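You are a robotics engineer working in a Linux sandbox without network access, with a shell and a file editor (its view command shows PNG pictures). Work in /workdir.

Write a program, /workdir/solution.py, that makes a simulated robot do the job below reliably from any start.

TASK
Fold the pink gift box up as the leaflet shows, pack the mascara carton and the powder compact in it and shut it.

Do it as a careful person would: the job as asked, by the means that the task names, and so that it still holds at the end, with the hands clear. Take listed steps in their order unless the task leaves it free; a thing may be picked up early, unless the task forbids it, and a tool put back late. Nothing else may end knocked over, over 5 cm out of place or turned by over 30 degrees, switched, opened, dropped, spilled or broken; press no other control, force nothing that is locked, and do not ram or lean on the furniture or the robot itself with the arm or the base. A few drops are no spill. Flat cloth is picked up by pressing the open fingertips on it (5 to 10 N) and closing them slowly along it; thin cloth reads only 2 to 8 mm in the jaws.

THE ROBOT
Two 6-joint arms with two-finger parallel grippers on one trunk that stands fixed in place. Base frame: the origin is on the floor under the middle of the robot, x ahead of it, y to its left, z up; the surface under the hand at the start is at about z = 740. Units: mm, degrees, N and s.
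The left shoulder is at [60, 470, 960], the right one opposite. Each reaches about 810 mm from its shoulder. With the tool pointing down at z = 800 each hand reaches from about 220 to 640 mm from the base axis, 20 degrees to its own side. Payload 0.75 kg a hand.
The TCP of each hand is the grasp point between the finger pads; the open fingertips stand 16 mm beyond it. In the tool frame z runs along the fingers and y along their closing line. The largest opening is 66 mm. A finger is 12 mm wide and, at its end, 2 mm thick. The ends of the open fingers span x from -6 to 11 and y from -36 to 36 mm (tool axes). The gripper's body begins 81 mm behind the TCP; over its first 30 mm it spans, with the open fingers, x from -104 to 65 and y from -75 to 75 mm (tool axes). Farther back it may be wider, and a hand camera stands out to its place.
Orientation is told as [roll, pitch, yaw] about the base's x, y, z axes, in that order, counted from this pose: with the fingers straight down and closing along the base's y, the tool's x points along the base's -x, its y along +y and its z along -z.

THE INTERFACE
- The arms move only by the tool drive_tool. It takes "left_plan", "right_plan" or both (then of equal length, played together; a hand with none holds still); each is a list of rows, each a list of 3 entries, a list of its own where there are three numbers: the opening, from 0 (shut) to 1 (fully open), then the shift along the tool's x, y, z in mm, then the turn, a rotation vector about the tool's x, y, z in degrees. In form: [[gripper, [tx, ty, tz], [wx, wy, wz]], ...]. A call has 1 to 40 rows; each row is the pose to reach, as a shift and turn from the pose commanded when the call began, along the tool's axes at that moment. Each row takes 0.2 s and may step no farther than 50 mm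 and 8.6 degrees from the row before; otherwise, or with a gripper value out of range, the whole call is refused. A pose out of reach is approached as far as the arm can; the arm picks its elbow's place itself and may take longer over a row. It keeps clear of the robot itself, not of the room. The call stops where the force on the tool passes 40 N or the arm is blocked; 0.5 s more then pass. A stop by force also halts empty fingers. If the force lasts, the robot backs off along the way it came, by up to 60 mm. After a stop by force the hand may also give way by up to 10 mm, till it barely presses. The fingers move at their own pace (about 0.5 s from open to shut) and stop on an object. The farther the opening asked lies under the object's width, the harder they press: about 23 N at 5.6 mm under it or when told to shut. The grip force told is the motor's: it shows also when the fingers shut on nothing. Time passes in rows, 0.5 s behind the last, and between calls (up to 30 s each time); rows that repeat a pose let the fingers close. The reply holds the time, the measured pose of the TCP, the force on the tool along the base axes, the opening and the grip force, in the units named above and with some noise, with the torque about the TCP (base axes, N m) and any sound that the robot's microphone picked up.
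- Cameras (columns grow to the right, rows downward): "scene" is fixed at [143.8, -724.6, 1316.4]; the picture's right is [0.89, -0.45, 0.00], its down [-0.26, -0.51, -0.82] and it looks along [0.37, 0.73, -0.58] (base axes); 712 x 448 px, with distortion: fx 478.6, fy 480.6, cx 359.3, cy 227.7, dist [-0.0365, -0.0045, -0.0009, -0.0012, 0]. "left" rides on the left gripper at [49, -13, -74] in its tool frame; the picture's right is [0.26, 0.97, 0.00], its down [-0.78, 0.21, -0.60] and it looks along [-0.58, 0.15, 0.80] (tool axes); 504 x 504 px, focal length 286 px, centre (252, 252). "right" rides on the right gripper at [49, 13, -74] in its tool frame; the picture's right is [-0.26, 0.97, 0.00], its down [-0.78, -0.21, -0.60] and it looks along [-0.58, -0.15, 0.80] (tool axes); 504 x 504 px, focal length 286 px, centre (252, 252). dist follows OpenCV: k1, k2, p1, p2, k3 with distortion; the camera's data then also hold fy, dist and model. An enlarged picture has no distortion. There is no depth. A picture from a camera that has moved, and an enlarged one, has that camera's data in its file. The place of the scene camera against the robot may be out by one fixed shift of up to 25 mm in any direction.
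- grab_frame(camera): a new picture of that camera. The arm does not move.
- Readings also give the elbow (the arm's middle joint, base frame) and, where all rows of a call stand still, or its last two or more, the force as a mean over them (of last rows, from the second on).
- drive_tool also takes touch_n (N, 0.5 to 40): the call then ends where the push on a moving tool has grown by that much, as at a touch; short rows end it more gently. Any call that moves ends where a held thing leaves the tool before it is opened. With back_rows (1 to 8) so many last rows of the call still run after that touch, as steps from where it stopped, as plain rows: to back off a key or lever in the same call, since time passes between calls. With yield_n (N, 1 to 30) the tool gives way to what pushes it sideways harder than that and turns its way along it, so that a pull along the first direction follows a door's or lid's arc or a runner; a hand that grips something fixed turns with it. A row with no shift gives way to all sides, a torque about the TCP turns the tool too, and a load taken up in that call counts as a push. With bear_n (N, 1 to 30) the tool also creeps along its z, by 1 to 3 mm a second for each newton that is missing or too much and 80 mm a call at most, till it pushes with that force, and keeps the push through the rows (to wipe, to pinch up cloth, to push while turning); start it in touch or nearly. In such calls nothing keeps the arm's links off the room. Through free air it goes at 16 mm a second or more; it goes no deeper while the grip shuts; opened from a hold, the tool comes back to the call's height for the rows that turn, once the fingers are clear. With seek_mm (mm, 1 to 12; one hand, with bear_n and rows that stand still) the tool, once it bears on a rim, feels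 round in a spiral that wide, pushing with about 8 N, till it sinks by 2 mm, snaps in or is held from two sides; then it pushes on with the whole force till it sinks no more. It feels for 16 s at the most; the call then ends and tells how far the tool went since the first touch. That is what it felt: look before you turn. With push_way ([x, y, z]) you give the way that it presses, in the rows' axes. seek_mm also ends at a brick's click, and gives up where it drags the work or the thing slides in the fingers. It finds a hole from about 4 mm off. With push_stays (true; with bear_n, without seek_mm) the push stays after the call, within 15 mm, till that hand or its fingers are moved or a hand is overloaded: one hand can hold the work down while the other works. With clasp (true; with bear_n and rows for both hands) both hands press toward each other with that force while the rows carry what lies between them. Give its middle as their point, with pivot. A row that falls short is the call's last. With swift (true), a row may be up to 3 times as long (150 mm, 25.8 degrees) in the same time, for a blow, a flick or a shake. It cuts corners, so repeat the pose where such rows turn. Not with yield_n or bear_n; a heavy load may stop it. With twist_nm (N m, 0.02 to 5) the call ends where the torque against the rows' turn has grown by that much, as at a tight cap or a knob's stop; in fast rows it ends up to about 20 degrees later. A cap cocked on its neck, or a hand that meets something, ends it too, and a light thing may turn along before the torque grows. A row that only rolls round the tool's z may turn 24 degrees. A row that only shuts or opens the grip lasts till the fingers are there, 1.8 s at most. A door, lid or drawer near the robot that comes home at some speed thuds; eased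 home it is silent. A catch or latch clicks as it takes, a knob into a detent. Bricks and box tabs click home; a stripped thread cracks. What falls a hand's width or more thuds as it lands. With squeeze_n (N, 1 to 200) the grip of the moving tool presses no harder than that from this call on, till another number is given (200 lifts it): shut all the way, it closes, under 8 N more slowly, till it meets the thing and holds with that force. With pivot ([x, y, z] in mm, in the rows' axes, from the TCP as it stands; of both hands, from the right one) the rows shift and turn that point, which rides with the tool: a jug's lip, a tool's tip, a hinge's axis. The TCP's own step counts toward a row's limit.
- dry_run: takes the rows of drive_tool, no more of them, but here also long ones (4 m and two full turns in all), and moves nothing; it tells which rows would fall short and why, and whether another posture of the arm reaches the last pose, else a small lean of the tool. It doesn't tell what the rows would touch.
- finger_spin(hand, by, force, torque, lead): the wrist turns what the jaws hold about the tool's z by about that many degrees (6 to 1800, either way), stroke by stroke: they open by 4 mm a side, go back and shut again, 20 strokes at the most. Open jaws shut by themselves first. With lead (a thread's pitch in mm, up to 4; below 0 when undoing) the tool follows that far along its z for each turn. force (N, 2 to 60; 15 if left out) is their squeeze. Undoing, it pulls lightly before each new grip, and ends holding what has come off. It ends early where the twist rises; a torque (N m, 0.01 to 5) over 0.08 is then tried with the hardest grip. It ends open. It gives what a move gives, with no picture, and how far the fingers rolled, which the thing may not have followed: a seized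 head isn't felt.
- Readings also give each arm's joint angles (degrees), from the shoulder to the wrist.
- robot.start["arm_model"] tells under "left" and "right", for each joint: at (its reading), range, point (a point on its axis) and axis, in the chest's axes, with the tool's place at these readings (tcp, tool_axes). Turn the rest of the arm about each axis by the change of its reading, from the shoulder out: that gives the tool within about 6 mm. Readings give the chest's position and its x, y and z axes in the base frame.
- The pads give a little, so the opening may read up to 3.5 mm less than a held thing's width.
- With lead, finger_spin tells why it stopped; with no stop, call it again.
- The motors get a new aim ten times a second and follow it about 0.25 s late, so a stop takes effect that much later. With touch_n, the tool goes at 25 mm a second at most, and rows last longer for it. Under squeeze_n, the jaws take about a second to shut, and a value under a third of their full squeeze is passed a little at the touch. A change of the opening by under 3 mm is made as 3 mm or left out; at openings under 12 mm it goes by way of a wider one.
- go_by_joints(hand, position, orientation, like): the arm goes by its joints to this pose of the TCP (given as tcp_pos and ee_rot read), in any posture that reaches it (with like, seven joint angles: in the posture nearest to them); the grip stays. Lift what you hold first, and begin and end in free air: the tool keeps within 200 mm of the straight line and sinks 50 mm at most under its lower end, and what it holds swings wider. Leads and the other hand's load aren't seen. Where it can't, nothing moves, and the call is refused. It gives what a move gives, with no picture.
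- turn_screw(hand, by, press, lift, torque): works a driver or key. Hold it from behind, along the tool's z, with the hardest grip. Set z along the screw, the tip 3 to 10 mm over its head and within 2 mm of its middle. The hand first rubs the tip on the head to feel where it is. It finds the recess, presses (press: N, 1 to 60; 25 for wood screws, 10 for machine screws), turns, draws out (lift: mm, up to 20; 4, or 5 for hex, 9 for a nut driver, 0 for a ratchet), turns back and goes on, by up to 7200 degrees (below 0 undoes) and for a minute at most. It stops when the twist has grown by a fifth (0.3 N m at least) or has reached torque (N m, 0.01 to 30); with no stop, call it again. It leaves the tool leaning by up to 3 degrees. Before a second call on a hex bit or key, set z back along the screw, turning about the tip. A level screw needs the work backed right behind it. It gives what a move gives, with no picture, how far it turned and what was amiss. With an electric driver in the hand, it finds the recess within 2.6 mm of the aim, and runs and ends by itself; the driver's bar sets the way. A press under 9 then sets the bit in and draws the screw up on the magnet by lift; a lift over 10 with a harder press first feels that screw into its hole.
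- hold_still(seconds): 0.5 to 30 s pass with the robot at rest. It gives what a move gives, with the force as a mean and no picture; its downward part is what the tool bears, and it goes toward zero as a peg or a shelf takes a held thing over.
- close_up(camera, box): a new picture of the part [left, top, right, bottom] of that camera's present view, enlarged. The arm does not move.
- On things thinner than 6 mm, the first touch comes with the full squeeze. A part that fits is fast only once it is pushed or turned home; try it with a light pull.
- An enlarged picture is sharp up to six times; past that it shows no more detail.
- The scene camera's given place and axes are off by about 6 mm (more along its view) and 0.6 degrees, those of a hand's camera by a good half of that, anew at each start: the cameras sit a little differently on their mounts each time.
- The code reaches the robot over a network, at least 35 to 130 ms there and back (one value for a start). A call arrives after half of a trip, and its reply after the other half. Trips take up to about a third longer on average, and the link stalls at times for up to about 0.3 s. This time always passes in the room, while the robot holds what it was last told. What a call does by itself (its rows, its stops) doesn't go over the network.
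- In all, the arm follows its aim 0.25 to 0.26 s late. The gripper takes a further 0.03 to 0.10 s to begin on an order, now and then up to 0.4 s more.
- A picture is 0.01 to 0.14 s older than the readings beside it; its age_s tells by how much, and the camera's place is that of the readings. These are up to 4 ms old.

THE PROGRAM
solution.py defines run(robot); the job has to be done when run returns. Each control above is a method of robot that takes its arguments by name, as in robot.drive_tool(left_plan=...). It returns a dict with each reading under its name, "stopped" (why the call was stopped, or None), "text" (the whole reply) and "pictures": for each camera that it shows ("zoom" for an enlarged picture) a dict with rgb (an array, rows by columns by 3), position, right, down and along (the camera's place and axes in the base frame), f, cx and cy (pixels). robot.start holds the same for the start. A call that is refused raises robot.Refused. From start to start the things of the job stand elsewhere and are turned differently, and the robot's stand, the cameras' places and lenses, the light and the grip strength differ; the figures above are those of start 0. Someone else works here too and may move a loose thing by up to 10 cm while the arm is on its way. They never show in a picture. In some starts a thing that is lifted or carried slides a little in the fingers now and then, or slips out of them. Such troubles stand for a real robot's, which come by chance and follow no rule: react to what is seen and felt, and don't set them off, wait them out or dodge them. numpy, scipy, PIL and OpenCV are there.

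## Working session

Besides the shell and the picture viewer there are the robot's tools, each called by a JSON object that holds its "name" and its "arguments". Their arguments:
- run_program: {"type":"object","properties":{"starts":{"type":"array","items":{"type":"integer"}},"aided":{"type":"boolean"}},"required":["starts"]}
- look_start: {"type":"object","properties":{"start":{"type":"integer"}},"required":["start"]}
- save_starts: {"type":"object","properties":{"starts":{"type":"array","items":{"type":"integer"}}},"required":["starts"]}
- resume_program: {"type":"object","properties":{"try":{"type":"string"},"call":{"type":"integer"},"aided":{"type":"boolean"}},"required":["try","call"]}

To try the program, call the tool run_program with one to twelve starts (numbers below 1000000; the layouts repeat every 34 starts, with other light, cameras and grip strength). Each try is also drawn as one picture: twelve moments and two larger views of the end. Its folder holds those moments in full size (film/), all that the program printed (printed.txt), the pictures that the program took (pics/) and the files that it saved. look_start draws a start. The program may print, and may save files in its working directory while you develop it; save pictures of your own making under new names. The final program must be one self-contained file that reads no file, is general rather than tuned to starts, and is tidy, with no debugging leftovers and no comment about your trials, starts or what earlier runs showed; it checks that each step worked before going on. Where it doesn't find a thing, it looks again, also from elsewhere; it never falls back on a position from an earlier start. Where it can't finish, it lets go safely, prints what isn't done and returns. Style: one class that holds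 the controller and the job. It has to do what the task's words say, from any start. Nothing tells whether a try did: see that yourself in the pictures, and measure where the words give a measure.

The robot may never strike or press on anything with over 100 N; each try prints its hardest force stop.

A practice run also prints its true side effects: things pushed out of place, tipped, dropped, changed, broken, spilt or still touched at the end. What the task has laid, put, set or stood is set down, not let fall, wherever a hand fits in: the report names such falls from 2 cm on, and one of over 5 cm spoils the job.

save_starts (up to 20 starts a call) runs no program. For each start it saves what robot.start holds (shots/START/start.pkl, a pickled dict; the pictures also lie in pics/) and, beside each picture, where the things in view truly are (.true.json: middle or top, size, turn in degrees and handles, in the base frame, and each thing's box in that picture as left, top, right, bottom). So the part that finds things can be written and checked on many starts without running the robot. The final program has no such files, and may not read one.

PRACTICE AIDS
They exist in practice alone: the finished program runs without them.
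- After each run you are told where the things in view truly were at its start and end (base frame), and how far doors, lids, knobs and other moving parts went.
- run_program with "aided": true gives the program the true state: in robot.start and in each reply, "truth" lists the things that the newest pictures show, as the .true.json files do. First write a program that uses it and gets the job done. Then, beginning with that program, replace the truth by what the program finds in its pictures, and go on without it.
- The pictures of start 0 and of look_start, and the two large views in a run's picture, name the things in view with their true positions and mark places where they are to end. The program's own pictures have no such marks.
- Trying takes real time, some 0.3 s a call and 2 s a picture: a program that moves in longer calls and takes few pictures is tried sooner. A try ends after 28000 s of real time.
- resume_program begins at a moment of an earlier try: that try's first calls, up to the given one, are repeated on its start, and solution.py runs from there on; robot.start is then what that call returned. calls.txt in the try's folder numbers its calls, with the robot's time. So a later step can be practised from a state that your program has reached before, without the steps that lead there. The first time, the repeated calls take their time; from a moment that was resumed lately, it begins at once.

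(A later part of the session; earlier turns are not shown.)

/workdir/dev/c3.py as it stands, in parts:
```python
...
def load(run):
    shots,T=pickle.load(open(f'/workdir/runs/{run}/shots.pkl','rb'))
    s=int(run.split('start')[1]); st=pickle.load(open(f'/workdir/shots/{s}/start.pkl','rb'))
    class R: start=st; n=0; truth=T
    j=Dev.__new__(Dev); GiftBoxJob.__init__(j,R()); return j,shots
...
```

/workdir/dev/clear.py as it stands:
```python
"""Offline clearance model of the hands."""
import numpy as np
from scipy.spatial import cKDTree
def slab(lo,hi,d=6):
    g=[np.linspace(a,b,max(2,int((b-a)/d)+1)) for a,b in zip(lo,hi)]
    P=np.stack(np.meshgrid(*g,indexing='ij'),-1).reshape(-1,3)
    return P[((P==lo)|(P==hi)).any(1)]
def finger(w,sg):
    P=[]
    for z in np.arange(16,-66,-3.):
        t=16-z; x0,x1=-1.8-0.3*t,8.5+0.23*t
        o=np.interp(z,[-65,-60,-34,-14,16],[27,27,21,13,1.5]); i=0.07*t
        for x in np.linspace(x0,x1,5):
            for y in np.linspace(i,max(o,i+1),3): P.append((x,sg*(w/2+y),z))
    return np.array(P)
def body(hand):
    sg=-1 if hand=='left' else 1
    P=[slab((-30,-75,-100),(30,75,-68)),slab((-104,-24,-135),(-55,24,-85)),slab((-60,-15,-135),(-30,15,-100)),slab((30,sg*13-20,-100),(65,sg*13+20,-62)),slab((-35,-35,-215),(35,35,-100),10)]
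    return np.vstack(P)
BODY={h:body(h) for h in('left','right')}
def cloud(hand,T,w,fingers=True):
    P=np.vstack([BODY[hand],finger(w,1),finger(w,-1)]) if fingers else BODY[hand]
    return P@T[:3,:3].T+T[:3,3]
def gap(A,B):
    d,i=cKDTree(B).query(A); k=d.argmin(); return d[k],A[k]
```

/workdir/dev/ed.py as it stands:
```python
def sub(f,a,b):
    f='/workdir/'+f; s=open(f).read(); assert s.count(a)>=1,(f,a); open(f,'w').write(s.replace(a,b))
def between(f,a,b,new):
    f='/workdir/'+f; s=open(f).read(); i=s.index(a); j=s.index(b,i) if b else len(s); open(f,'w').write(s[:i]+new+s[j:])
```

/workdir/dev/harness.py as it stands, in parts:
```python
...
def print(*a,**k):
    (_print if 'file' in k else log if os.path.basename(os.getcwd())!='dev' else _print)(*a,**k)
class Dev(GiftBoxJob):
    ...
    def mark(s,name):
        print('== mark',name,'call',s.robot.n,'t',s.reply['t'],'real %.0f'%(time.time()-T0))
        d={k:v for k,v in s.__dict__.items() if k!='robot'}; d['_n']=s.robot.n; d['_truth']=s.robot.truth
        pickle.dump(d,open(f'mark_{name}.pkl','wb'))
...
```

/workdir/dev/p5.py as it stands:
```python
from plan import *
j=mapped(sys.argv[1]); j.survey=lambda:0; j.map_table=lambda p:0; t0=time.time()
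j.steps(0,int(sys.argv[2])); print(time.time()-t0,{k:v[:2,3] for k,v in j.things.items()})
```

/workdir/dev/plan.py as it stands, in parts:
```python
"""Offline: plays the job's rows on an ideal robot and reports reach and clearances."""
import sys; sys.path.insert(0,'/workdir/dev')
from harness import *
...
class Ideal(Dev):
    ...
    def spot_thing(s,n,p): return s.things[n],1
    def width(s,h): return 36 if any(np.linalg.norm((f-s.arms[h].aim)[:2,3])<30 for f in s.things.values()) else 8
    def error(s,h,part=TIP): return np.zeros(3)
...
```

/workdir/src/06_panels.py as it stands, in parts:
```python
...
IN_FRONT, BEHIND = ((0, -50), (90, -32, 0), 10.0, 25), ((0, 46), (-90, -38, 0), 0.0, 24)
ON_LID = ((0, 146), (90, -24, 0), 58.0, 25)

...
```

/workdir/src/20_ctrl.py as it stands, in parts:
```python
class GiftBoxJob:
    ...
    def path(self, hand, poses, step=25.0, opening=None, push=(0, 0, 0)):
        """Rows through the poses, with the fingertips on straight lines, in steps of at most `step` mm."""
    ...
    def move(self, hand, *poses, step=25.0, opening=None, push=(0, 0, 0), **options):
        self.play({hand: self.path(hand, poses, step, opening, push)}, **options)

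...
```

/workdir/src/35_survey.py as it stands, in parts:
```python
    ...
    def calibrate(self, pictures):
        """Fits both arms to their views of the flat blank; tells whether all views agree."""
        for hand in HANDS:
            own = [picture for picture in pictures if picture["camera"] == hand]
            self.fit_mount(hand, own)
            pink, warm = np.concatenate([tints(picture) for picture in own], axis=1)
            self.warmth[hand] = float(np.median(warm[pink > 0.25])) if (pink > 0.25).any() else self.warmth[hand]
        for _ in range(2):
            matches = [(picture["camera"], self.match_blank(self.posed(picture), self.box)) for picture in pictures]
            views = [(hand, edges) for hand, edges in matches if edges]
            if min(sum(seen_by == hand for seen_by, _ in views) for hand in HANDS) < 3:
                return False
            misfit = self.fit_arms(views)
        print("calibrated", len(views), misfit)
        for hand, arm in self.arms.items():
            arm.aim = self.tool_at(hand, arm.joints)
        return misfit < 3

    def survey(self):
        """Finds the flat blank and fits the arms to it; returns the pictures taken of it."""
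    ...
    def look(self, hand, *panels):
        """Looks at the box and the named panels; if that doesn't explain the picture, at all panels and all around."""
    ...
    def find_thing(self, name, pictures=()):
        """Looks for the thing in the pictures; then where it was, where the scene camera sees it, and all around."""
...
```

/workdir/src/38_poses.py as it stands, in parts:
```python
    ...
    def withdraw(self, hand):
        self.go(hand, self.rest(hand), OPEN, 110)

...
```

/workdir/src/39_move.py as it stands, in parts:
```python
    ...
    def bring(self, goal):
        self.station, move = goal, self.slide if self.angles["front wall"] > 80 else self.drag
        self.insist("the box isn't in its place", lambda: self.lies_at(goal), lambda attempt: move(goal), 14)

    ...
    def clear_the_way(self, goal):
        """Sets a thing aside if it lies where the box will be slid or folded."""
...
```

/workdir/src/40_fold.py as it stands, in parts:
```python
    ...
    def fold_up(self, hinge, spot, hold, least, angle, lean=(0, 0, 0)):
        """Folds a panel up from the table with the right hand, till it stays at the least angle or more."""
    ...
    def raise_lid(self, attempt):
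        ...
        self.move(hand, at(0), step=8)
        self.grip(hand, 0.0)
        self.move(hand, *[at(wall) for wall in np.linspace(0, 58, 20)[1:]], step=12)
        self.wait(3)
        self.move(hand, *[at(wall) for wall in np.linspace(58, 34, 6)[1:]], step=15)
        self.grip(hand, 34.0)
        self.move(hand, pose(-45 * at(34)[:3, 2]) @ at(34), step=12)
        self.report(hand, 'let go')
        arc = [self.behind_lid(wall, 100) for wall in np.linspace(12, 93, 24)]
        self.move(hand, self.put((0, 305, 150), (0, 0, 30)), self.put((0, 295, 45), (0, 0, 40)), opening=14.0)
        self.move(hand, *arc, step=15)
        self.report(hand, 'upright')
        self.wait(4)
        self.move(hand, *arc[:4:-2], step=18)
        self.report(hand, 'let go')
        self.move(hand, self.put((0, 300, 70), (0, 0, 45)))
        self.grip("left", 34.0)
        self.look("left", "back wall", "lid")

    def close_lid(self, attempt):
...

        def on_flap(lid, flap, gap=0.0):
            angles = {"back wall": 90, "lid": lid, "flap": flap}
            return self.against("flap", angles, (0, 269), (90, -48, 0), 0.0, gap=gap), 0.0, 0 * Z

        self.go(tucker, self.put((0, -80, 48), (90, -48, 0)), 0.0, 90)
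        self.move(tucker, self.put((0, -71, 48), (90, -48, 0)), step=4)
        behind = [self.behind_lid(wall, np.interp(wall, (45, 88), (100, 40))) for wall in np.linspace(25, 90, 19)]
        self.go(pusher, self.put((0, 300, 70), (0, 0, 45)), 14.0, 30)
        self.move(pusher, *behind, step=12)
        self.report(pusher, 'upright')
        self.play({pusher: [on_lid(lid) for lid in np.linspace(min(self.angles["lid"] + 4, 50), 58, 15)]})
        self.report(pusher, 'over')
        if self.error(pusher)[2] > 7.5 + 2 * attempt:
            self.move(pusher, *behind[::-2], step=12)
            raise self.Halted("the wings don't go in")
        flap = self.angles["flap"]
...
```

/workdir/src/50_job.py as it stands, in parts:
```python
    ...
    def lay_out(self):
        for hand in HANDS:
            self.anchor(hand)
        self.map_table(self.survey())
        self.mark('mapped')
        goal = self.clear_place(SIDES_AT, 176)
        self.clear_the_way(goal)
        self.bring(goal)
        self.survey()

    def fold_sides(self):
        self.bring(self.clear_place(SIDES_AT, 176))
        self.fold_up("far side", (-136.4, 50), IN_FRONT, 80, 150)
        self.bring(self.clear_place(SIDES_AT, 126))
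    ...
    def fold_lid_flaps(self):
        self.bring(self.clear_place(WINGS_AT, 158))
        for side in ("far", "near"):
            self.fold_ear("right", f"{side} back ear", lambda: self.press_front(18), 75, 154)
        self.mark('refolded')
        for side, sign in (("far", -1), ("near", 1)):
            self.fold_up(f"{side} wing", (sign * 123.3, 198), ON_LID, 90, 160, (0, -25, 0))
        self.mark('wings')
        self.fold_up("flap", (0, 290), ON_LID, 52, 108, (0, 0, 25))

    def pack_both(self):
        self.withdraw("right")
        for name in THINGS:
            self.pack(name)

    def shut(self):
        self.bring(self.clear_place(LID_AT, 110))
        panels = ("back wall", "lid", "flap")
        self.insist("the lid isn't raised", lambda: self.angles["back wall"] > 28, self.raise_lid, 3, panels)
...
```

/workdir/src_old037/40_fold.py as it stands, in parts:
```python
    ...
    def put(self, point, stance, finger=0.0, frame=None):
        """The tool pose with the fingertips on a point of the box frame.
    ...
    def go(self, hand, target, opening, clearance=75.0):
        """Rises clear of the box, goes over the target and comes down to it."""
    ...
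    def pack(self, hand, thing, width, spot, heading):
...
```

```bash
cd /workdir; grep -n "def fold_up" -A22 src_old049/40_fold.py; grep -n "def press" -A16 src_old049/38_poses.py;  grep -n "def hold" -A16 src_old049/*.py; for s in 12 26 31; do sed -n '/== mark refolded/,/== mark fold_lid_flaps/p' runs/049_start$s/log.txt | cut -c1-150; done
```

```text
70:    def fold_up(self, hinge, spot, hold, least, angles, lean=(0, 0, 0)):
71-        """Folds a panel up from the table with the right hand, till it stays at the least angle or more."""
72-        bends = iter(np.r_[angles, [angles[-1]] * 20])
73-
74-        def once(attempt):
75-            self.hold("left", *hold)
76-            if self.angles[hinge] < AJAR:
77-                self.lift("right", hinge, spot, 40, LIFT_PUSHES[attempt])
78-            if self.angles[hinge] >= AJAR:
79-                self.push_over("right", hinge, spot, next(bends), lean)
80-                self.look("right", hinge)
81-        self.insist(f"the {hinge} isn't folded up", lambda: self.angles[hinge] >= least, once, len(LIFT_PUSHES))
82-
83-    def fold_ear(self, hand, name, hold, least, angle):
84-        """Bends an ear in from outside, till it stays at the least angle or more.
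85-
86-        The push begins low down and with a finger's flat inner face, so that the side wall doesn't give way."""
87-        sign, end = np.sign(PANELS[name].shape[0])
88-        outer = -sign * SIDE[hand]
89-
90-        def row(turned, astride):
91-            opening = float(np.interp(turned, (0, 70), (OPEN, 28))) * astride
92-            stance = (90 * SIDE[hand], -23, outer * np.interp(turned, (40, 90), (7, 0)))
src_old049/38_poses.py:51:    def hold(self, hand, spot, stance, opening, force, frame=None):
src_old049/38_poses.py-52-        """Presses a spot of the blank down on the table, unless the hand does so already."""
src_old049/38_poses.py-53-        arm = self.arms[hand]
src_old049/38_poses.py-54-        target = self.put((*spot, BOARD + 5 * abs(np.sin(np.radians(stance[1])))), stance, frame=frame)
src_old049/38_poses.py-55-        if not arm.push.any() or np.linalg.norm((arm.aim - target)[:3, 3]) > 8:
src_old049/38_poses.py-56-            self.go(hand, pose(8 * Z) @ target, opening)
src_old049/38_poses.py-57-            self.play({hand: self.path(hand, [target], 3) + [(target, opening, -share * force * Z) for share in (0.5, 1)]})
src_old049/38_poses.py-58-
src_old049/38_poses.py-59-    def leave(self, hand):
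src_old049/38_poses.py-60-        self.move(hand, pose(10 * Z) @ self.arms[hand].aim, step=4)
src_old049/38_poses.py-61-
src_old049/38_poses.py-62-    def insist(self, what, done, action, tries=4):
src_old049/38_poses.py-63-        """Repeats an action till it is seen to have worked."""
src_old049/38_poses.py-64-        for attempt in range(tries):
src_old049/38_poses.py-65-            if done():
src_old049/38_poses.py-66-                return
src_old049/38_poses.py-67-            try:
== mark refolded call 446 t 864.7 real 954
    edge 5 -1.0 [-0.1  0.5  3.2]
    top [11.6 -5.3 -7.9]
459 see r fw~7 |  box 390,86,180 d=-3,-2,-1.0 
    edge 5 -1.2 [ 1.5 -1.3  4.1]
    top [ 15.4  -5.5 -10.8]
469 see r fw~4 |  box 390,87,180 d=-3,-3,-1.0 
    edge 5 -1.0 [ 1.7 -2.8  3.6]
    top [11.5 -3.9 -6.6]
479 see r fw~8 |  box 390,87,180 d=-3,-3,-1.0 
    edge 5 -1.0 [ 11.1 -12.3   6.8]
    top [ 16.   -6.4 -11.3]
489 see r fw~8 |  box 390,87,180 d=-4,-3,-1.0 
  (true box taken)
    edge 5 -1.0 [2.4 0.3 2.8]
    top [12.4 -5.  -8.5]
499 see r fw~1 |  box 390,86,179 d=-1,-2,-1.0 
    edge 5 -1.0 [1.9 1.2 2.3]
    top [ 1.6  2.8 -3.1]
509 see r fw~13 | fw=12 box 391,86,179 d=-4,-4,-1.0 
  (true box taken)
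516 r over tip -9,201,18 err 3,1,-2 F -3,-1,4 w 66 | fw=166 box 391,86,179 d=0,0,-0.0 
523 see r fw~100 | fw=99 box 391,86,179 d=-3,-2,-0.4 
    edge 5 0.5 [-1.4  2.   0.6]
    top [ 0.   2.1 -1.7]
537 see r nw~13 | fw=88 nw=12 box 391,86,179 d=-3,-2,-0.4 
542 r over tip 12,202,20 err 0,1,-0 F 5,2,5 w 66 | nw=163 box 391,86,179 d=-3,-2,-0.4 
549 see r nw~130 | nw=96 box 391,86,179 d=-2,-0,-0.6 
== mark wings call 549 t 1044.7 real 1175
    edge 5 -0.9 [ 2.  -3.5  0.3]
    top [ 4.2 -7.3  0.5]
563 see r flap~0 | flap=1 box 389,90,179 d=-4,-1,-1.4 
    edge 5 -1.0 [ 1.9 -1.1 -0.4]
    top [ 1.8 -0.6 -1.8]
573 see r flap~17 | flap=14 box 389,91,179 d=-3,-2,-0.8 
580 r over tip -3,208,56 err -3,-0,2 F -0,2,-4 w 66 | flap=105 box 389,91,179 d=-3,-2,-0.8 
587 see r flap~65 | flap=61 box 389,91,179 d=-3,-1,-0.6 
== mark fold_lid_flaps call 587 t 1106.2 real 1238
== mark refolded call 369 t 719.0 real 767
    edge 5 -0.2 [-0.4  1.2  1.1]
    top [-0.4  2.1 -1.4]
382 see r fw~17 | fw=13 box 387,88,179 d=-3,-2,-1.4 
389 r over tip -11,201,20 err 0,1,-0 F -3,-2,4 w 66 | fw=163 box 387,88,179 d=-3,-2,-1.4 
396 see r fw~98 | fw=96 box 387,88,179 d=-3,-0,-1.0 
    edge 5 -1.1 [-1.9  1.7 -0.7]
    top [-8.7  2.8  0. ]
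410 see r nw~-3 | fw=83 box 387,90,179 d=-3,-1,-1.0 
    edge 5 -1.2 [-1.6  1.3 -0.9]
    top [-1.7  1.3 -1. ]
420 see r nw~24 | nw=16 box 387,90,180 d=-3,-0,-0.0 
425 r over tip 11,200,21 err -0,-0,1 F -0,-3,4 w 66 | nw=161 box 387,90,180 d=-3,-0,-0.0 
432 see r nw~195 | nw=95 box 387,90,180 d=-1,-1,0.4 
== mark wings call 432 t 837.1 real 917
    edge 5 -0.3 [ 3.4 -4.9 -0.2]
    top [ 3.3 -8.2  0.6]
446 see r flap~37 | flap=1 box 384,95,179 d=-8,-6,-0.6 
  (true box taken)
    edge 5 -0.2 [ 1.7  0.5 -0.3]
    top [ 1.9 -1.1  0.2]
456 see r flap~16 | flap=16 box 384,95,179 d=-5,-1,-1.6 
  (true box taken)
461 r over tip -1,208,54 err -1,-0,-0 F 0,3,-3 w 66 | flap=107 box 384,95,179 d=-0,0,-0.0 
468 see r flap~65 | flap=62 box 384,95,179 d=-1,-0,-0.6 
== mark fold_lid_flaps call 468 t 896.7 real 991
== mark refolded call 306 t 578.5 real 645
    edge 5 0.3 [0.2 1.1 2.4]
    top [11.9 -5.1 -6.3]
319 see r fw~13 | fw=11 box 389,87,180 d=-0,-0,-0.0 
326 r over tip -9,202,19 err 3,1,-1 F -3,-1,4 w 66 | fw=167 box 390,87,179 d=-1,-0,-1.0 
333 see r fw~101 | fw=98 box 390,87,180 d=-2,0,-0.0 
STOP 338 stopped in row 5 (left hand): the force on the tool passed its limit at 46 N (the readings are from after the stop); the commanded pose is no
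the near wing isn't folded up: stopped in row 5 (left hand): the force on the tool passed its limit at 46 N (the readings are from after the stop); th
348 see r  | fw=91 box 393,84,179 d=0,1,-0.4 
    edge 5 -2.5 [-1.7  0.9 -2.4]
    top [-1.6  1.8 -2.7]
361 see r nw~17 | fw=89 nw=15 box 394,83,180 d=-2,0,0.2 
366 r over tip 11,200,20 err -0,-1,0 F 6,2,5 w 66 | nw=163 box 394,83,180 d=-2,0,0.2 
373 see r nw~141 | nw=96 box 394,83,180 d=0,1,0.2 
== mark wings call 373 t 701.4 real 788
    edge 5 0.4 [ 0.  -2.7  0.4]
    top [ 3.1 -7.9  0.6]
387 see r flap~2 |  box 392,87,179 d=-1,-0,-0.8 
    edge 5 0.2 [ 1.1 -0.8  0.1]
    top [ 0.9 -0.3 -0.5]
397 see r flap~16 | flap=14 box 392,87,179 d=-1,-0,-0.8 
402 r over tip -0,207,54 err -0,-1,1 F 1,4,-3 w 66 | flap=106 box 392,88,179 d=-1,-1,-0.8 
409 see r flap~63 | flap=61 box 392,88,179 d=-1,-0,-0.8 
== mark fold_lid_flaps call 409 t 759.7 real 860
```

```bash
cd /workdir/dev; cat > /tmp/e.py <<'E'
import sys; sys.path.insert(0,'/workdir/dev')
from ed import *
sub('src/06_panels.py','ON_LID = ((0, 146), (90, -24, 0), 58.0, 25)','ON_LID = ((0, 143), (90, -26, 0), 58.0, 25)')
sub('src/50_job.py','(sign * 123.3, 198)','(sign * 123.3, 209)')
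sub('dev/plan.py',"def width(s,h): return 36 if any(np.linalg.norm((f-s.arms[h].aim)[:2,3])<30 for f in s.things.values()) else 8","def width(s,h): return 36 if any(np.linalg.norm((f-s.arms[h].aim)[:2,3])<12 for f in s.things.values()) else 8")
E
python3 /tmp/e.py; python3 p5.py 038_start22 9 | sed -n '/refolded/,$p'
```

```text
== refolded 1836 
lifted hands=18[-33. 164. 102.]
over hands=19[-33. 164. 102.]
see far wing hands=26[-33. 164. 102.]
lifted hands=17[ 63. 130.  92.] platform=39r[ 95 209   3][ 58.  32. 107.  -7.  39. 153.]
over hands=17[ 75. 130.  92.] platform=35r[ 94 209  24][ 60.  28. 109. -14.  39. 161.]
see near wing jstep=-1r hands=30[  7. 161. 108.]
== wings 2215 
lifted hands=23[-33. 161. 108.]
over hands=22[ -6. 164. 102.]
see flap hands=22[ -6. 164. 102.]
== fold_lid_flaps 2382 
near mascara carton 1 [0. 0.] 0.0 (0, 0, 0) (0, 0, 0)
near powder compact 1 [0. 0.] 0 (30, -12, 0) (270, -12, 0)
== pack_both 2539 
the lid isn't raised: the hand didn't get hold of the front wall
the lid isn't raised: the hand didn't get hold of the front wall
the lid isn't raised: the hand didn't get hold of the front wall
Traceback (most recent call last):
  File "/workdir/dev/harness.py", line 88, in steps
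    if first<=k<=last: getattr(s,st.__name__)(); s.mark(st.__name__)
                       ~~~~~~~~~~~~~~~~~~~~~~^^
  File "job", line 1567, in shut
  File "job", line 999, in insist
harness.GiftBoxJob.Stuck: the lid isn't raised

FAILED Stuck("the lid isn't raised")
14.517427921295166 {'mascara carton': array([388.,  57.]), 'powder compact': array([388., 106.])}
```

```bash
cd /workdir/dev; cat > /tmp/e.py <<'E'
import sys; sys.path.insert(0,'/workdir/dev')
from ed import *
sub('dev/plan.py',"def width(s,h): return 36 if any(np.linalg.norm((f-s.arms[h].aim)[:2,3])<12 for f in s.things.values()) else 8","def width(s,h): return 36 if sys._getframe(1).f_code.co_name in('transfer','set_down') else 8")
E
python3 /tmp/e.py; python3 p5.py 038_start22 9 | sed -n '/pack_both/,$p'; cd ..; grep -hE "d=-?[0-9]{2,3},|d=-?[0-9]+,-?[0-9]{2,3}," runs/04*/log.txt | cut -c1-140 | head -20; grep -hE "^[0-9]+ (mascara|powder)" runs/04[6-9]*/log.txt | cut -c1-120 | head -40
```

```text
== pack_both 2539 
upright obst=-16r[ 418 -416  806]
== raised 2824 
upright obst=12r[ 418 -386  810]
== shut 3059 
DONE 0.0 {}
15.107999563217163 {'mascara carton': array([388.,  57.]), 'powder compact': array([388., 106.])}
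454 see l fw~48 wt~12 | ffe=88 fw=11 iw=7 nfe=87 wt=66 box 391,-45,180 d=1,16,-0.0 
474 see l fw~48 wt~160 | ffe=88 fw=11 iw=7 nfe=87 wt=69 box 391,-45,180 d=2,26,0.4 
504 see l fw~48 wt~69 | ffe=88 fs=75 fw=36 iw=7 nfe=87 ns=77 wt=70 box 392,-46,179 d=1,12,-0.8 
391 see r  | ffe=90 fw=40 iw=62 nfe=88 wt=39 box 383,-44,179 d=0,36,1.0 
77 see r  |  box 435,-91,154 d=-38,-69,-19.6 
393 see r  | ffe=89 fs=77 fw=18 iw=52 nfe=74 box 391,24,180 d=2,15,0.0 
472 l over tip -2,-44,43 err -2,2,5 F -1,-1,3 w 51 | fbe=88 fs=77 fw=50 nbe=84 ns=76 box 393,-150,180 d=-1,105,0.2 
474 l down tip -1,-56,16 err -1,0,3 F 8,-11,1 w 26 | fw=46 box 395,-162,180 d=-3,117,0.2 
476 l pinch tip -2,-55,24 err -2,0,0 F -3,2,-5 w 0 |  box 395,-162,180 d=-3,117,0.2 
478 l back tip 0,-69,25 err 0,-1,1 F -6,9,-4 w 0 |  box 395,-162,180 d=-3,117,0.2 
480 l slid tip 5,-77,-1 err 5,-9,-11 F 11,-13,18 w 0 | fw=38 box 395,-162,180 d=-3,117,0.2 
484 l open tip -1,-69,15 err -1,-1,1 F -9,12,-3 w 34 | fw=40 box 395,-163,180 d=-3,118,0.2 
492 see r nbe~70 fbe~35 |  box 395,-163,180 d=-5,29,-4.6 
517 l over tip -3,-43,49 err -3,3,11 F -8,10,11 w 52 | fs=77 fw=86 nfe=89 ns=77 wt=17 box 400,-215,182 d=-4,52,2.2 
333 see r  | bw=-1 fs=87 fw=1 nbe=55 ns=62 box 304,-45,232 d=86,-117,-8.2 tilt 24
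340 r over tip 72,24,33 err -2,3,2 F -8,3,-2 w 0 | bw=8 fbe=68 ffe=-34 fs=82 fw=3 fw=8 iw=2 lid=3 nbe=32 ns=76 wt=3 box 248,-163,206 d=127,2
347 see r nbe~51 ns~46 | bw=3 fs=76 fw=3 lid=2 nw=1 box 262,-164,204 d=27,-8,-4.2 tilt 27
355 r over tip 57,25,34 err -12,5,6 F -8,11,7 w 0 | bw=5 ffe=-31 fs=86 fw=25 iw=-1 lid=9 nbe=36 nfe=-59 ns=87 nw=-1 wt=-1 box 275,-123,219 d
362 see r nbe~91 ns~132 | bw=8 fs=89 fw=11 fw=21 lid=6 nfe=-46 ns=82 box 277,-124,220 d=41,-20,-6.4 tilt 29
370 r over tip 57,28,30 err -9,8,4 F -10,9,2 w 0 | bw=3 fw=32 iw=-2 lid=9 nbe=32 nfe=-70 ns=90 wt=-2 box 284,-84,235 d=-31,-26,15.0 tilt 25
31 mascara l score 0.00 [ 372. -320.] d [-215.7 -569.2] 13 z 749.0 tilt 0
31 mascara l score 0.00 [ 448. -320.] d [-139.7 -569.7] 33 z 749.0 tilt 0
31 mascara l score 0.00 [ 330. -344.] d [-257.2 -593.2] -27 z 749.0 tilt 0
31 mascara l score 0.00 [607. 268.] d [19.8 18.5] -52 z 749.0 tilt 0
31 mascara l score 0.97 [585. 249.] d [-3.1 -0.7] -0 z 749.0 tilt 0
31 powder  l score 0.00 [304. 114.] d [-1.2 -1.7] -30 z 749.0 tilt 0
31 powder  l score 0.00 [ 548. -368.] d [ 242.3 -484.2] -30 z 749.0 tilt 0
31 powder  l score 0.00 [ 304. -296.] d [  -1.7 -412.2] -30 z 749.0 tilt 0
31 powder  l score 0.00 [304. 118.] d [-1.2  1.3] -30 z 749.0 tilt 0
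31 powder  l score 0.00 [ 332. -216.] d [  26.3 -332.2] -30 z 749.0 tilt 0
31 powder  l score 0.82 [305. 118.] d [-0.7  2.3] -30 z 749.0 tilt 0
33 powder  l score 0.76 [306. 116.] d [-0.2 -0.2] -30 z 749.0 tilt 0
36 powder  l score 0.77 [306. 116.] d [-0.2 -0.2] -30 z 749.0 tilt 0
48 powder  l score 0.77 [306. 226.] d [-1.2  0.8] 30 z 749.0 tilt 0
31 mascara l score 0.18 [481. 248.] d [0. 1.] 2 z 749.0 tilt 0
31 mascara l score 0.00 [ 332. -320.] d [-148.7 -567.5] 82 z 749.0 tilt 0
31 mascara l score 0.00 [ 252. -300.] d [-228.7 -547.5] 16 z 749.0 tilt 0
31 mascara l score 0.78 [481. 248.] d [0.2 0.8] 0 z 749.0 tilt 0
31 powder  l score 0.00 [335. 297.] d [-0.7  2.5] -74 z 749.0 tilt 0
31 powder  l score 0.00 [ 388. -296.] d [  52.3 -590.5] -74 z 749.0 tilt 0
31 powder  l score 0.00 [ 280. -304.] d [ -55.7 -598.5] -74 z 749.0 tilt 0
31 powder  l score 0.00 [ 332. -172.] d [  -3.7 -466.5] -74 z 749.0 tilt 0
31 powder  l score 0.78 [334. 296.] d [-1.2  1.5] -74 z 749.0 tilt 0
31 mascara l score 0.32 [627. 173.] d [0.7 4.8] -4 z 749.0 tilt 0
31 mascara l score 0.00 [ 474. -344.] d [-151.9 -512.6] -85 z 749.0 tilt 0
31 mascara l score 0.00 [ 256. -284.] d [-369.9 -452.1] -49 z 749.0 tilt 0
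31 mascara l score 0.96 [623. 169.] d [-3.1  1.2] 0 z 749.0 tilt 0
31 powder  l score 0.00 [344. 156.] d [-2.9  0.9] 53 z 749.0 tilt 0
31 powder  l score 0.00 [600. -40.] d [ 253.1 -195.1] 53 z 749.0 tilt 0
31 powder  l score 0.00 [ 480. -296.] d [ 133.1 -451.1] 53 z 749.0 tilt 0
31 powder  l score 0.00 [346. 155.] d [-1.4 -0.1] 53 z 749.0 tilt 0
31 powder  l score 0.97 [342. 154.] d [-4.4 -1.1] 53 z 749.0 tilt 0
33 powder  l score 0.84 [344. 153.] d [-2.4 -2.1] 53 z 749.0 tilt 0
36 powder  l score 0.86 [344. 153.] d [-3.4 -2.1] 53 z 749.0 tilt 0
48 powder  l score 0.86 [346. 226.] d [-2.9 -2.1] 83 z 749.0 tilt 0
31 mascara l score 0.00 [480.  92.] d [34.8  8. ] -90 z 749.0 tilt 0
31 mascara l score 0.00 [ 328. -460.] d [-117.2 -544. ] -90 z 749.0 tilt 0
31 mascara l score 0.00 [ 246. -323.] d [-199.5 -406.7] -80 z 749.0 tilt 0
31 mascara l score 0.00 [443.  85.] d [-2.2  1. ] 0 z 749.0 tilt 0
31 mascara l score 0.00 [444.  84.] d [-1.2  0. ] -2 z 749.0 tilt 0
```

```bash
cd /workdir; python3 - <<'E'
import json,glob
for s in (22,0,7):
    T={}
    for f in glob.glob(f'shots/{s}/pics/*.true.json'):
        d=json.load(open(f))
        for t in (d if isinstance(d,list) else d.get('things',d)): T[t['name']]=t
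    print(s)
    for k,t in T.items():
        if not k.startswith('pink gift box '): print('  ',k,{a:b for a,b in t.items() if a in('centre','top','size','yaw')})
E
python3 - <<'E'
import json,glob
R=[]
for s in range(34):
    T={}
    for f in glob.glob(f'/workdir/shots/{s}/pics/*.true.json'):
        d=json.load(open(f))
        for t in (d if isinstance(d,list) else d.get('things',d)): T[t['name']]=t
    R.append((s,[(k[:10],[round(x) for x in t.get('centre',t.get('top'))],[round(x) for x in t['size']]) for k,t in T.items() if not k.startswith(('pink','masc','powd')) and t.get('centre',t.get('top'))[1]>-470 and t.get('centre',t.get('top'))[1]<-250]))
for r in R: print(r)
E
```

```text
22
   pink gift box {'centre': [246.0, 44.0, 741.0], 'size': [163.0, 133.0, 3.0], 'yaw': -173.0}
   mascara carton {'centre': [479.0, 247.0, 749.0], 'size': [36.0, 105.0, 18.0], 'yaw': 98.0}
   powder compact {'centre': [334.0, 294.0, 749.0], 'size': [56.0, 56.0, 18.0], 'yaw': -16.0}
   yellow square bead {'centre': [356.0, 460.0, 752.0], 'size': [13.0, 13.0, 13.0], 'yaw': -90.0}
   pink square bead {'centre': [406.0, 460.0, 752.0], 'size': [13.0, 13.0, 13.0], 'yaw': -90.0}
   charm ring {'centre': [406.0, 510.0, 762.0], 'size': [23.0, 14.0, 33.0], 'yaw': -90.0}
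0
   pink gift box {'centre': [338.0, -35.0, 741.0], 'size': [163.0, 133.0, 3.0], 'yaw': 171.0}
   mascara carton {'centre': [433.0, 224.0, 749.0], 'size': [36.0, 105.0, 18.0], 'yaw': -116.0}
   powder compact {'centre': [297.0, 215.0, 749.0], 'size': [56.0, 56.0, 18.0], 'yaw': -151.0}
   pink square bead {'centre': [456.0, 410.0, 752.0], 'size': [13.0, 13.0, 13.0], 'yaw': -90.0}
   yellow square bead {'centre': [406.0, 410.0, 752.0], 'size': [13.0, 13.0, 13.0], 'yaw': -90.0}
   gold flat bead {'centre': [356.0, 410.0, 750.0], 'size': [14.0, 13.0, 8.0], 'yaw': -90.0}
   charm ring {'centre': [456.0, 460.0, 762.0], 'size': [23.0, 14.0, 33.0], 'yaw': -90.0}
   white round bead {'centre': [406.0, 460.0, 753.0], 'size': [16.0, 15.0, 14.0], 'yaw': -90.0}
   teal round bead {'centre': [356.0, 460.0, 753.0], 'size': [16.0, 15.0, 14.0], 'yaw': -90.0}
   charm pin {'centre': [426.0, 560.0, 813.0], 'size': [22.0, 10.0, 134.0], 'yaw': -90.0}
7
   pink gift box {'centre': [349.0, -140.0, 741.0], 'size': [163.0, 133.0, 3.0], 'yaw': 173.0}
   mascara carton {'centre': [576.0, 140.0, 749.0], 'size': [36.0, 105.0, 18.0], 'yaw': 120.0}
   powder compact {'centre': [418.0, 94.0, 749.0], 'size': [56.0, 56.0, 18.0], 'yaw': -113.0}
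   nail buffer block {'centre': [252.0, 870.0, 785.0], 'size': [25.0, 25.0, 90.0], 'yaw': -90.0}
   gift box leaflet {'centre': [640.0, -152.0, 873.0], 'size': [420.0, 193.0, 265.0], 'yaw': -88.0}
(0, [])
(1, [])
(2, [])
(3, [])
(4, [])
(5, [])
(6, [])
(7, [])
(8, [])
(9, [])
(10, [])
(11, [])
(12, [])
(13, [])
(14, [])
(15, [])
(16, [])
(17, [])
(18, [])
(19, [])
(20, [])
(21, [])
(22, [])
(23, [])
(24, [])
(25, [])
(26, [('gift box l', [706, -289, 873], [420, 193, 265])])
(27, [])
(28, [])
(29, [])
(30, [])
(31, [])
(32, [])
(33, [])
```

```bash
cd /workdir; ls runs/049_start22 | grep -v pkl; ls runs/049_start22/film | head -20; sed -n '/== mark pack_both/,$p' runs/049_start12/log.txt | cut -c1-170
```

```text
calls.txt
film
film.png
log.txt
pics
printed.txt
solution.py
text.txt
00_0s.png
01_98s.png
02_201s.png
03_385s.png
04_502s.png
05_566s.png
06_672s.png
07_744s.png
08_804s.png
09_914s.png
10_948s.png
11_974s.png
== mark pack_both call 623 t 1165.1 real 1276
633 see r  |  box 386,-6,179 d=-2,3,-0.4 
646 r let go tip -2,213,165 err -2,1,0 F -2,-0,-5 w 34 | flap=58 box 385,-2,179 d=-1,-1,-0.4 
649 r upright tip -1,68,151 err -1,2,-0 F 5,5,2 w 14 | bw=87 lid=9 nbe=89 box 385,-2,179 d=-1,-1,-0.4 
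652 r let go tip 1,212,63 err 1,1,-2 F -0,0,2 w 14 | lid=1 nbe=88 box 385,-2,179 d=-1,-1,-0.4 
== mark raised call 654 t 1228.4 real 1351
659 r upright tip -0,76,91 err -0,2,-1 F 4,6,4 w 14 | bw=89 lid=3 nbe=90 box 385,-3,179 d=-1,-0,-0.4 
661 r over tip -3,52,65 err -3,0,3 F 6,6,5 w 50 | bw=90 lid=53 box 386,-2,179 d=-2,-1,-0.4 
664 l flap in tip -3,-49,99 err -3,-1,0 F 5,-8,3 w 0 | bw=90 flap=103 lid=56 box 386,-2,179 d=-2,-1,-0.4 
666 l tucked tip -1,-58,65 err -1,-2,-1 F -1,-2,3 w 0 | bw=87 flap=96 lid=75 box 386,-2,179 d=-2,-1,-0.4 
669 l home tip 2,-44,57 err 2,-2,-5 F -1,2,3 w 0 | flap=86 lid=94 nw=95 box 385,-2,179 d=-1,-1,-0.4 
678 see r lid~90 bw~81 |  box 385,-2,179 d=-1,-0,-0.4 
== mark shut call 678 t 1277.6 real 1397
```

View /workdir/runs/049_start22/film.png

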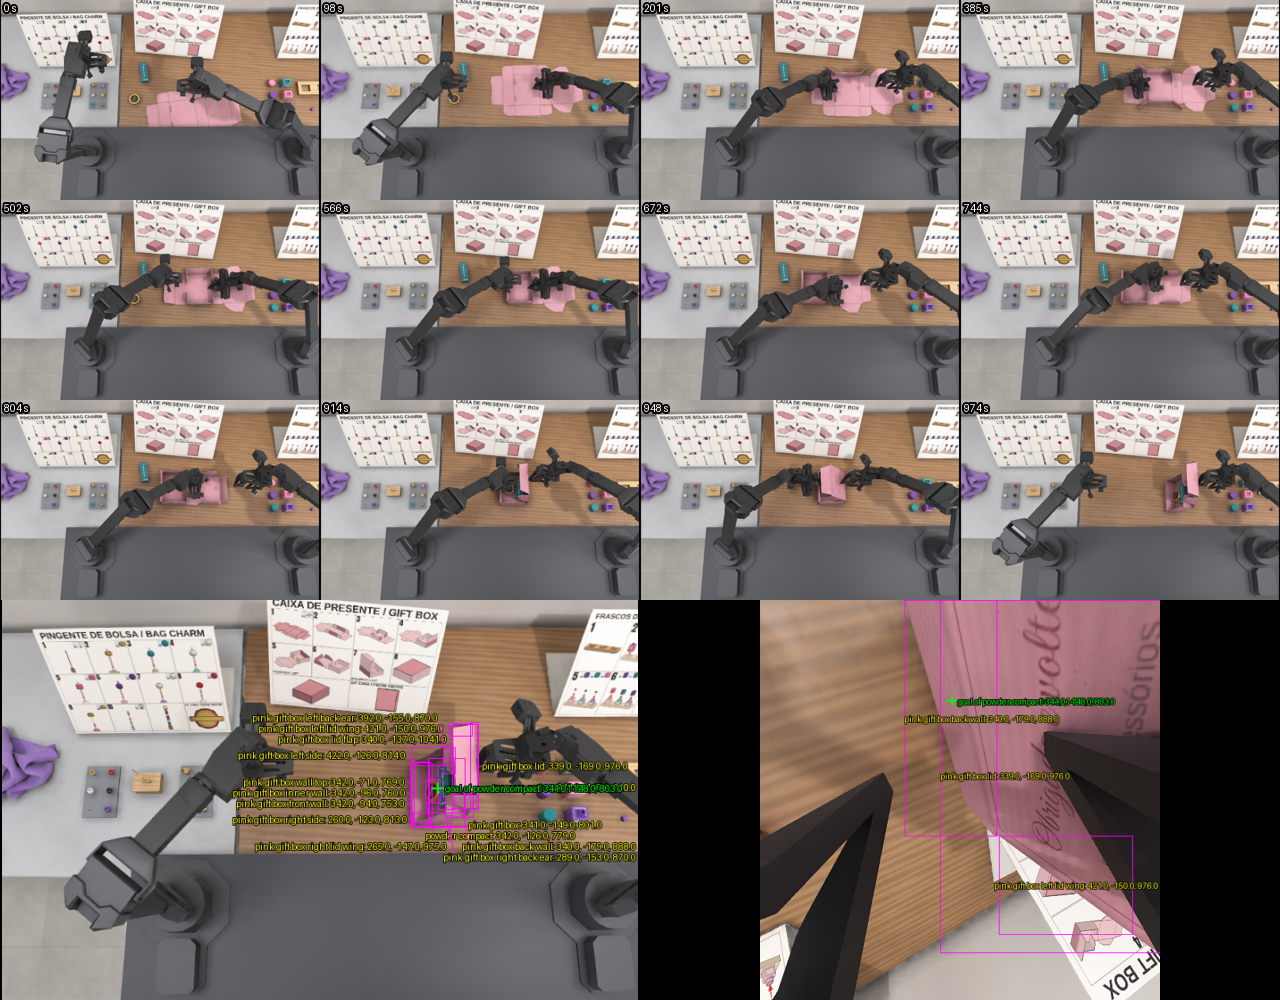

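```bash
cd /workdir/dev; cat > /tmp/e.py <<'E'
import sys; sys.path.insert(0,'/workdir/dev')
from ed import *
f='src/40_fold.py'
sub(f,"for wall in np.linspace(12, 93, 24)]","for wall in np.linspace(17, 93, 23)]")
sub(f,"self.put((0, 305, 150), (0, 0, 30)), self.put((0, 295, 45), (0, 0, 40))","self.put((0, 270, 160), (0, 0, 30)), self.put((0, 260, 58), (0, 0, 40))")
sub(f,"self.move(hand, *arc[:4:-2], step=18)","self.move(hand, *arc[:2:-2], step=18)")
sub(f,"self.move(hand, self.put((0, 300, 70), (0, 0, 45)))","self.move(hand, self.put((0, 262, 78), (0, 0, 45)))")
sub(f,"self.go(pusher, self.put((0, 300, 70), (0, 0, 45)), 14.0, 30)","self.go(pusher, self.put((0, 262, 78), (0, 0, 45)), 14.0, 30)")
f='src/50_job.py'
sub(f,"""        self.bring(goal)
        self.survey()
""","""        self.bring(goal)
        pictures = self.survey()
        for name in THINGS:
            self.find_thing(name, pictures)
        self.clear_the_way(goal)
""")
sub(f,"""        for side, sign in (("far", -1), ("near", 1)):
            self.fold_up(f"{side} wing", (sign * 123.3, 209), ON_LID, 90, 160, (0, -25, 0))
        self.mark('wings')
        self.fold_up("flap", (0, 290), ON_LID, 52, 108, (0, 0, 25))
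""","""        for _ in range(2):
            for side, sign in (("far", -1), ("near", 1)):
                self.fold_up(f"{side} wing", (sign * 123.3, 209), ON_LID, 88, 160, (0, -25, 0))
            self.mark('wings')
            self.fold_up("flap", (0, 290), ON_LID, 52, 108, (0, 0, 25))
            self.withdraw("left")
            self.look("right", "far wing", "near wing", "flap")
            if min(self.angles["far wing"], self.angles["near wing"]) >= 88:
                break
""")
sub(f,"""        for name in THINGS:
            self.pack(name)
""","""        for name in THINGS:
            self.pack(name)
        for name in THINGS:
            self.find_thing(name)
            self.pack(name)
""")
E
python3 /tmp/e.py; python3 p5.py 038_start22 9 | sed -n '/refolded/,$p'; ls ../runs/*/cal2.pkl
```

```text
== refolded 1836 
lifted hands=18[-33. 164. 102.]
over hands=19[-33. 164. 102.]
see far wing hands=26[-33. 164. 102.]
lifted hands=17[ 63. 130.  92.] platform=39r[ 95 209   3][ 58.  32. 107.  -7.  39. 153.]
over hands=17[ 75. 130.  92.] platform=35r[ 94 209  24][ 60.  28. 109. -14.  39. 161.]
see near wing jstep=-1r hands=30[  7. 161. 108.]
== wings 2215 
lifted hands=23[-33. 161. 108.]
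over hands=22[ -6. 164. 102.]
see flap hands=22[ -6. 164. 102.]
== fold_lid_flaps 2439 
near mascara carton 1 [0. 0.] 0.0 (0, 0, 0) (0, 0, 0)
near powder compact 1 [0. 0.] 0 (30, -12, 0) (270, -12, 0)
== pack_both 2582 
== raised 2864 
== shut 3096 
DONE 0.0 {}
15.94142198562622 {'mascara carton': array([388.,  57.]), 'powder compact': array([388., 106.])}
../runs/038_start12/cal2.pkl
../runs/038_start15/cal2.pkl
../runs/038_start22/cal2.pkl
../runs/038_start26/cal2.pkl
```

```bash
cd /workdir; cat solution.py; tail -45 src/50_job.py; ls runs | tail -3
```

```text
import sys; sys.path.insert(0,'/workdir/dev')
from harness import *
def run(robot): Dev(Counted(robot)).steps(0,9)
            self.fold_ear("right", f"{side} back ear", lambda: self.hold("left", *IN_FRONT), 75, 161)
        self.withdraw("left")
        for side in ("far", "near"):
            self.fold_ear("left", f"{side} front ear", lambda: self.hold("right", *BEHIND), 75, 154)

    def fold_front(self):
        self.insist("the front wall isn't up", lambda: self.angles["front wall"] > 35, self.raise_front, len(LIFT_PUSHES), FRONT)
        self.mark('wall')
        self.clicks = 0
        self.insist("the inner wall's tabs aren't in their slots", lambda: self.angles["front wall"] > 80, self.roll_front, 4, FRONT)
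        self.mark('rolled')
        self.seat_tabs()

    def fold_lid_flaps(self):
        self.bring(self.clear_place(WINGS_AT, 158))
        for side in ("far", "near"):
            self.fold_ear("right", f"{side} back ear", lambda: self.press_front(18), 75, 154)
        self.mark('refolded')
        for _ in range(2):
            for side, sign in (("far", -1), ("near", 1)):
                self.fold_up(f"{side} wing", (sign * 123.3, 209), ON_LID, 88, 160, (0, -25, 0))
            self.mark('wings')
            self.fold_up("flap", (0, 290), ON_LID, 52, 108, (0, 0, 25))
            self.withdraw("left")
            self.look("right", "far wing", "near wing", "flap")
            if min(self.angles["far wing"], self.angles["near wing"]) >= 88:
                break

    def pack_both(self):
        self.withdraw("right")
        for name in THINGS:
            self.pack(name)
        for name in THINGS:
            self.find_thing(name)
            self.pack(name)

    def shut(self):
        self.bring(self.clear_place(LID_AT, 110))
        panels = ("back wall", "lid", "flap")
        self.insist("the lid isn't raised", lambda: self.angles["back wall"] > 28, self.raise_lid, 3, panels)
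        self.mark('raised')
        self.insist("the lid isn't shut", lambda: self.angles["back wall"] + self.angles["lid"] > 174, self.close_lid, 4, panels)
        self.withdraw("left")

    STEPS = (lay_out, fold_sides, fold_ears, fold_front, fold_lid_flaps, pack_both, shut)
049_start22
049_start26
049_start31
```

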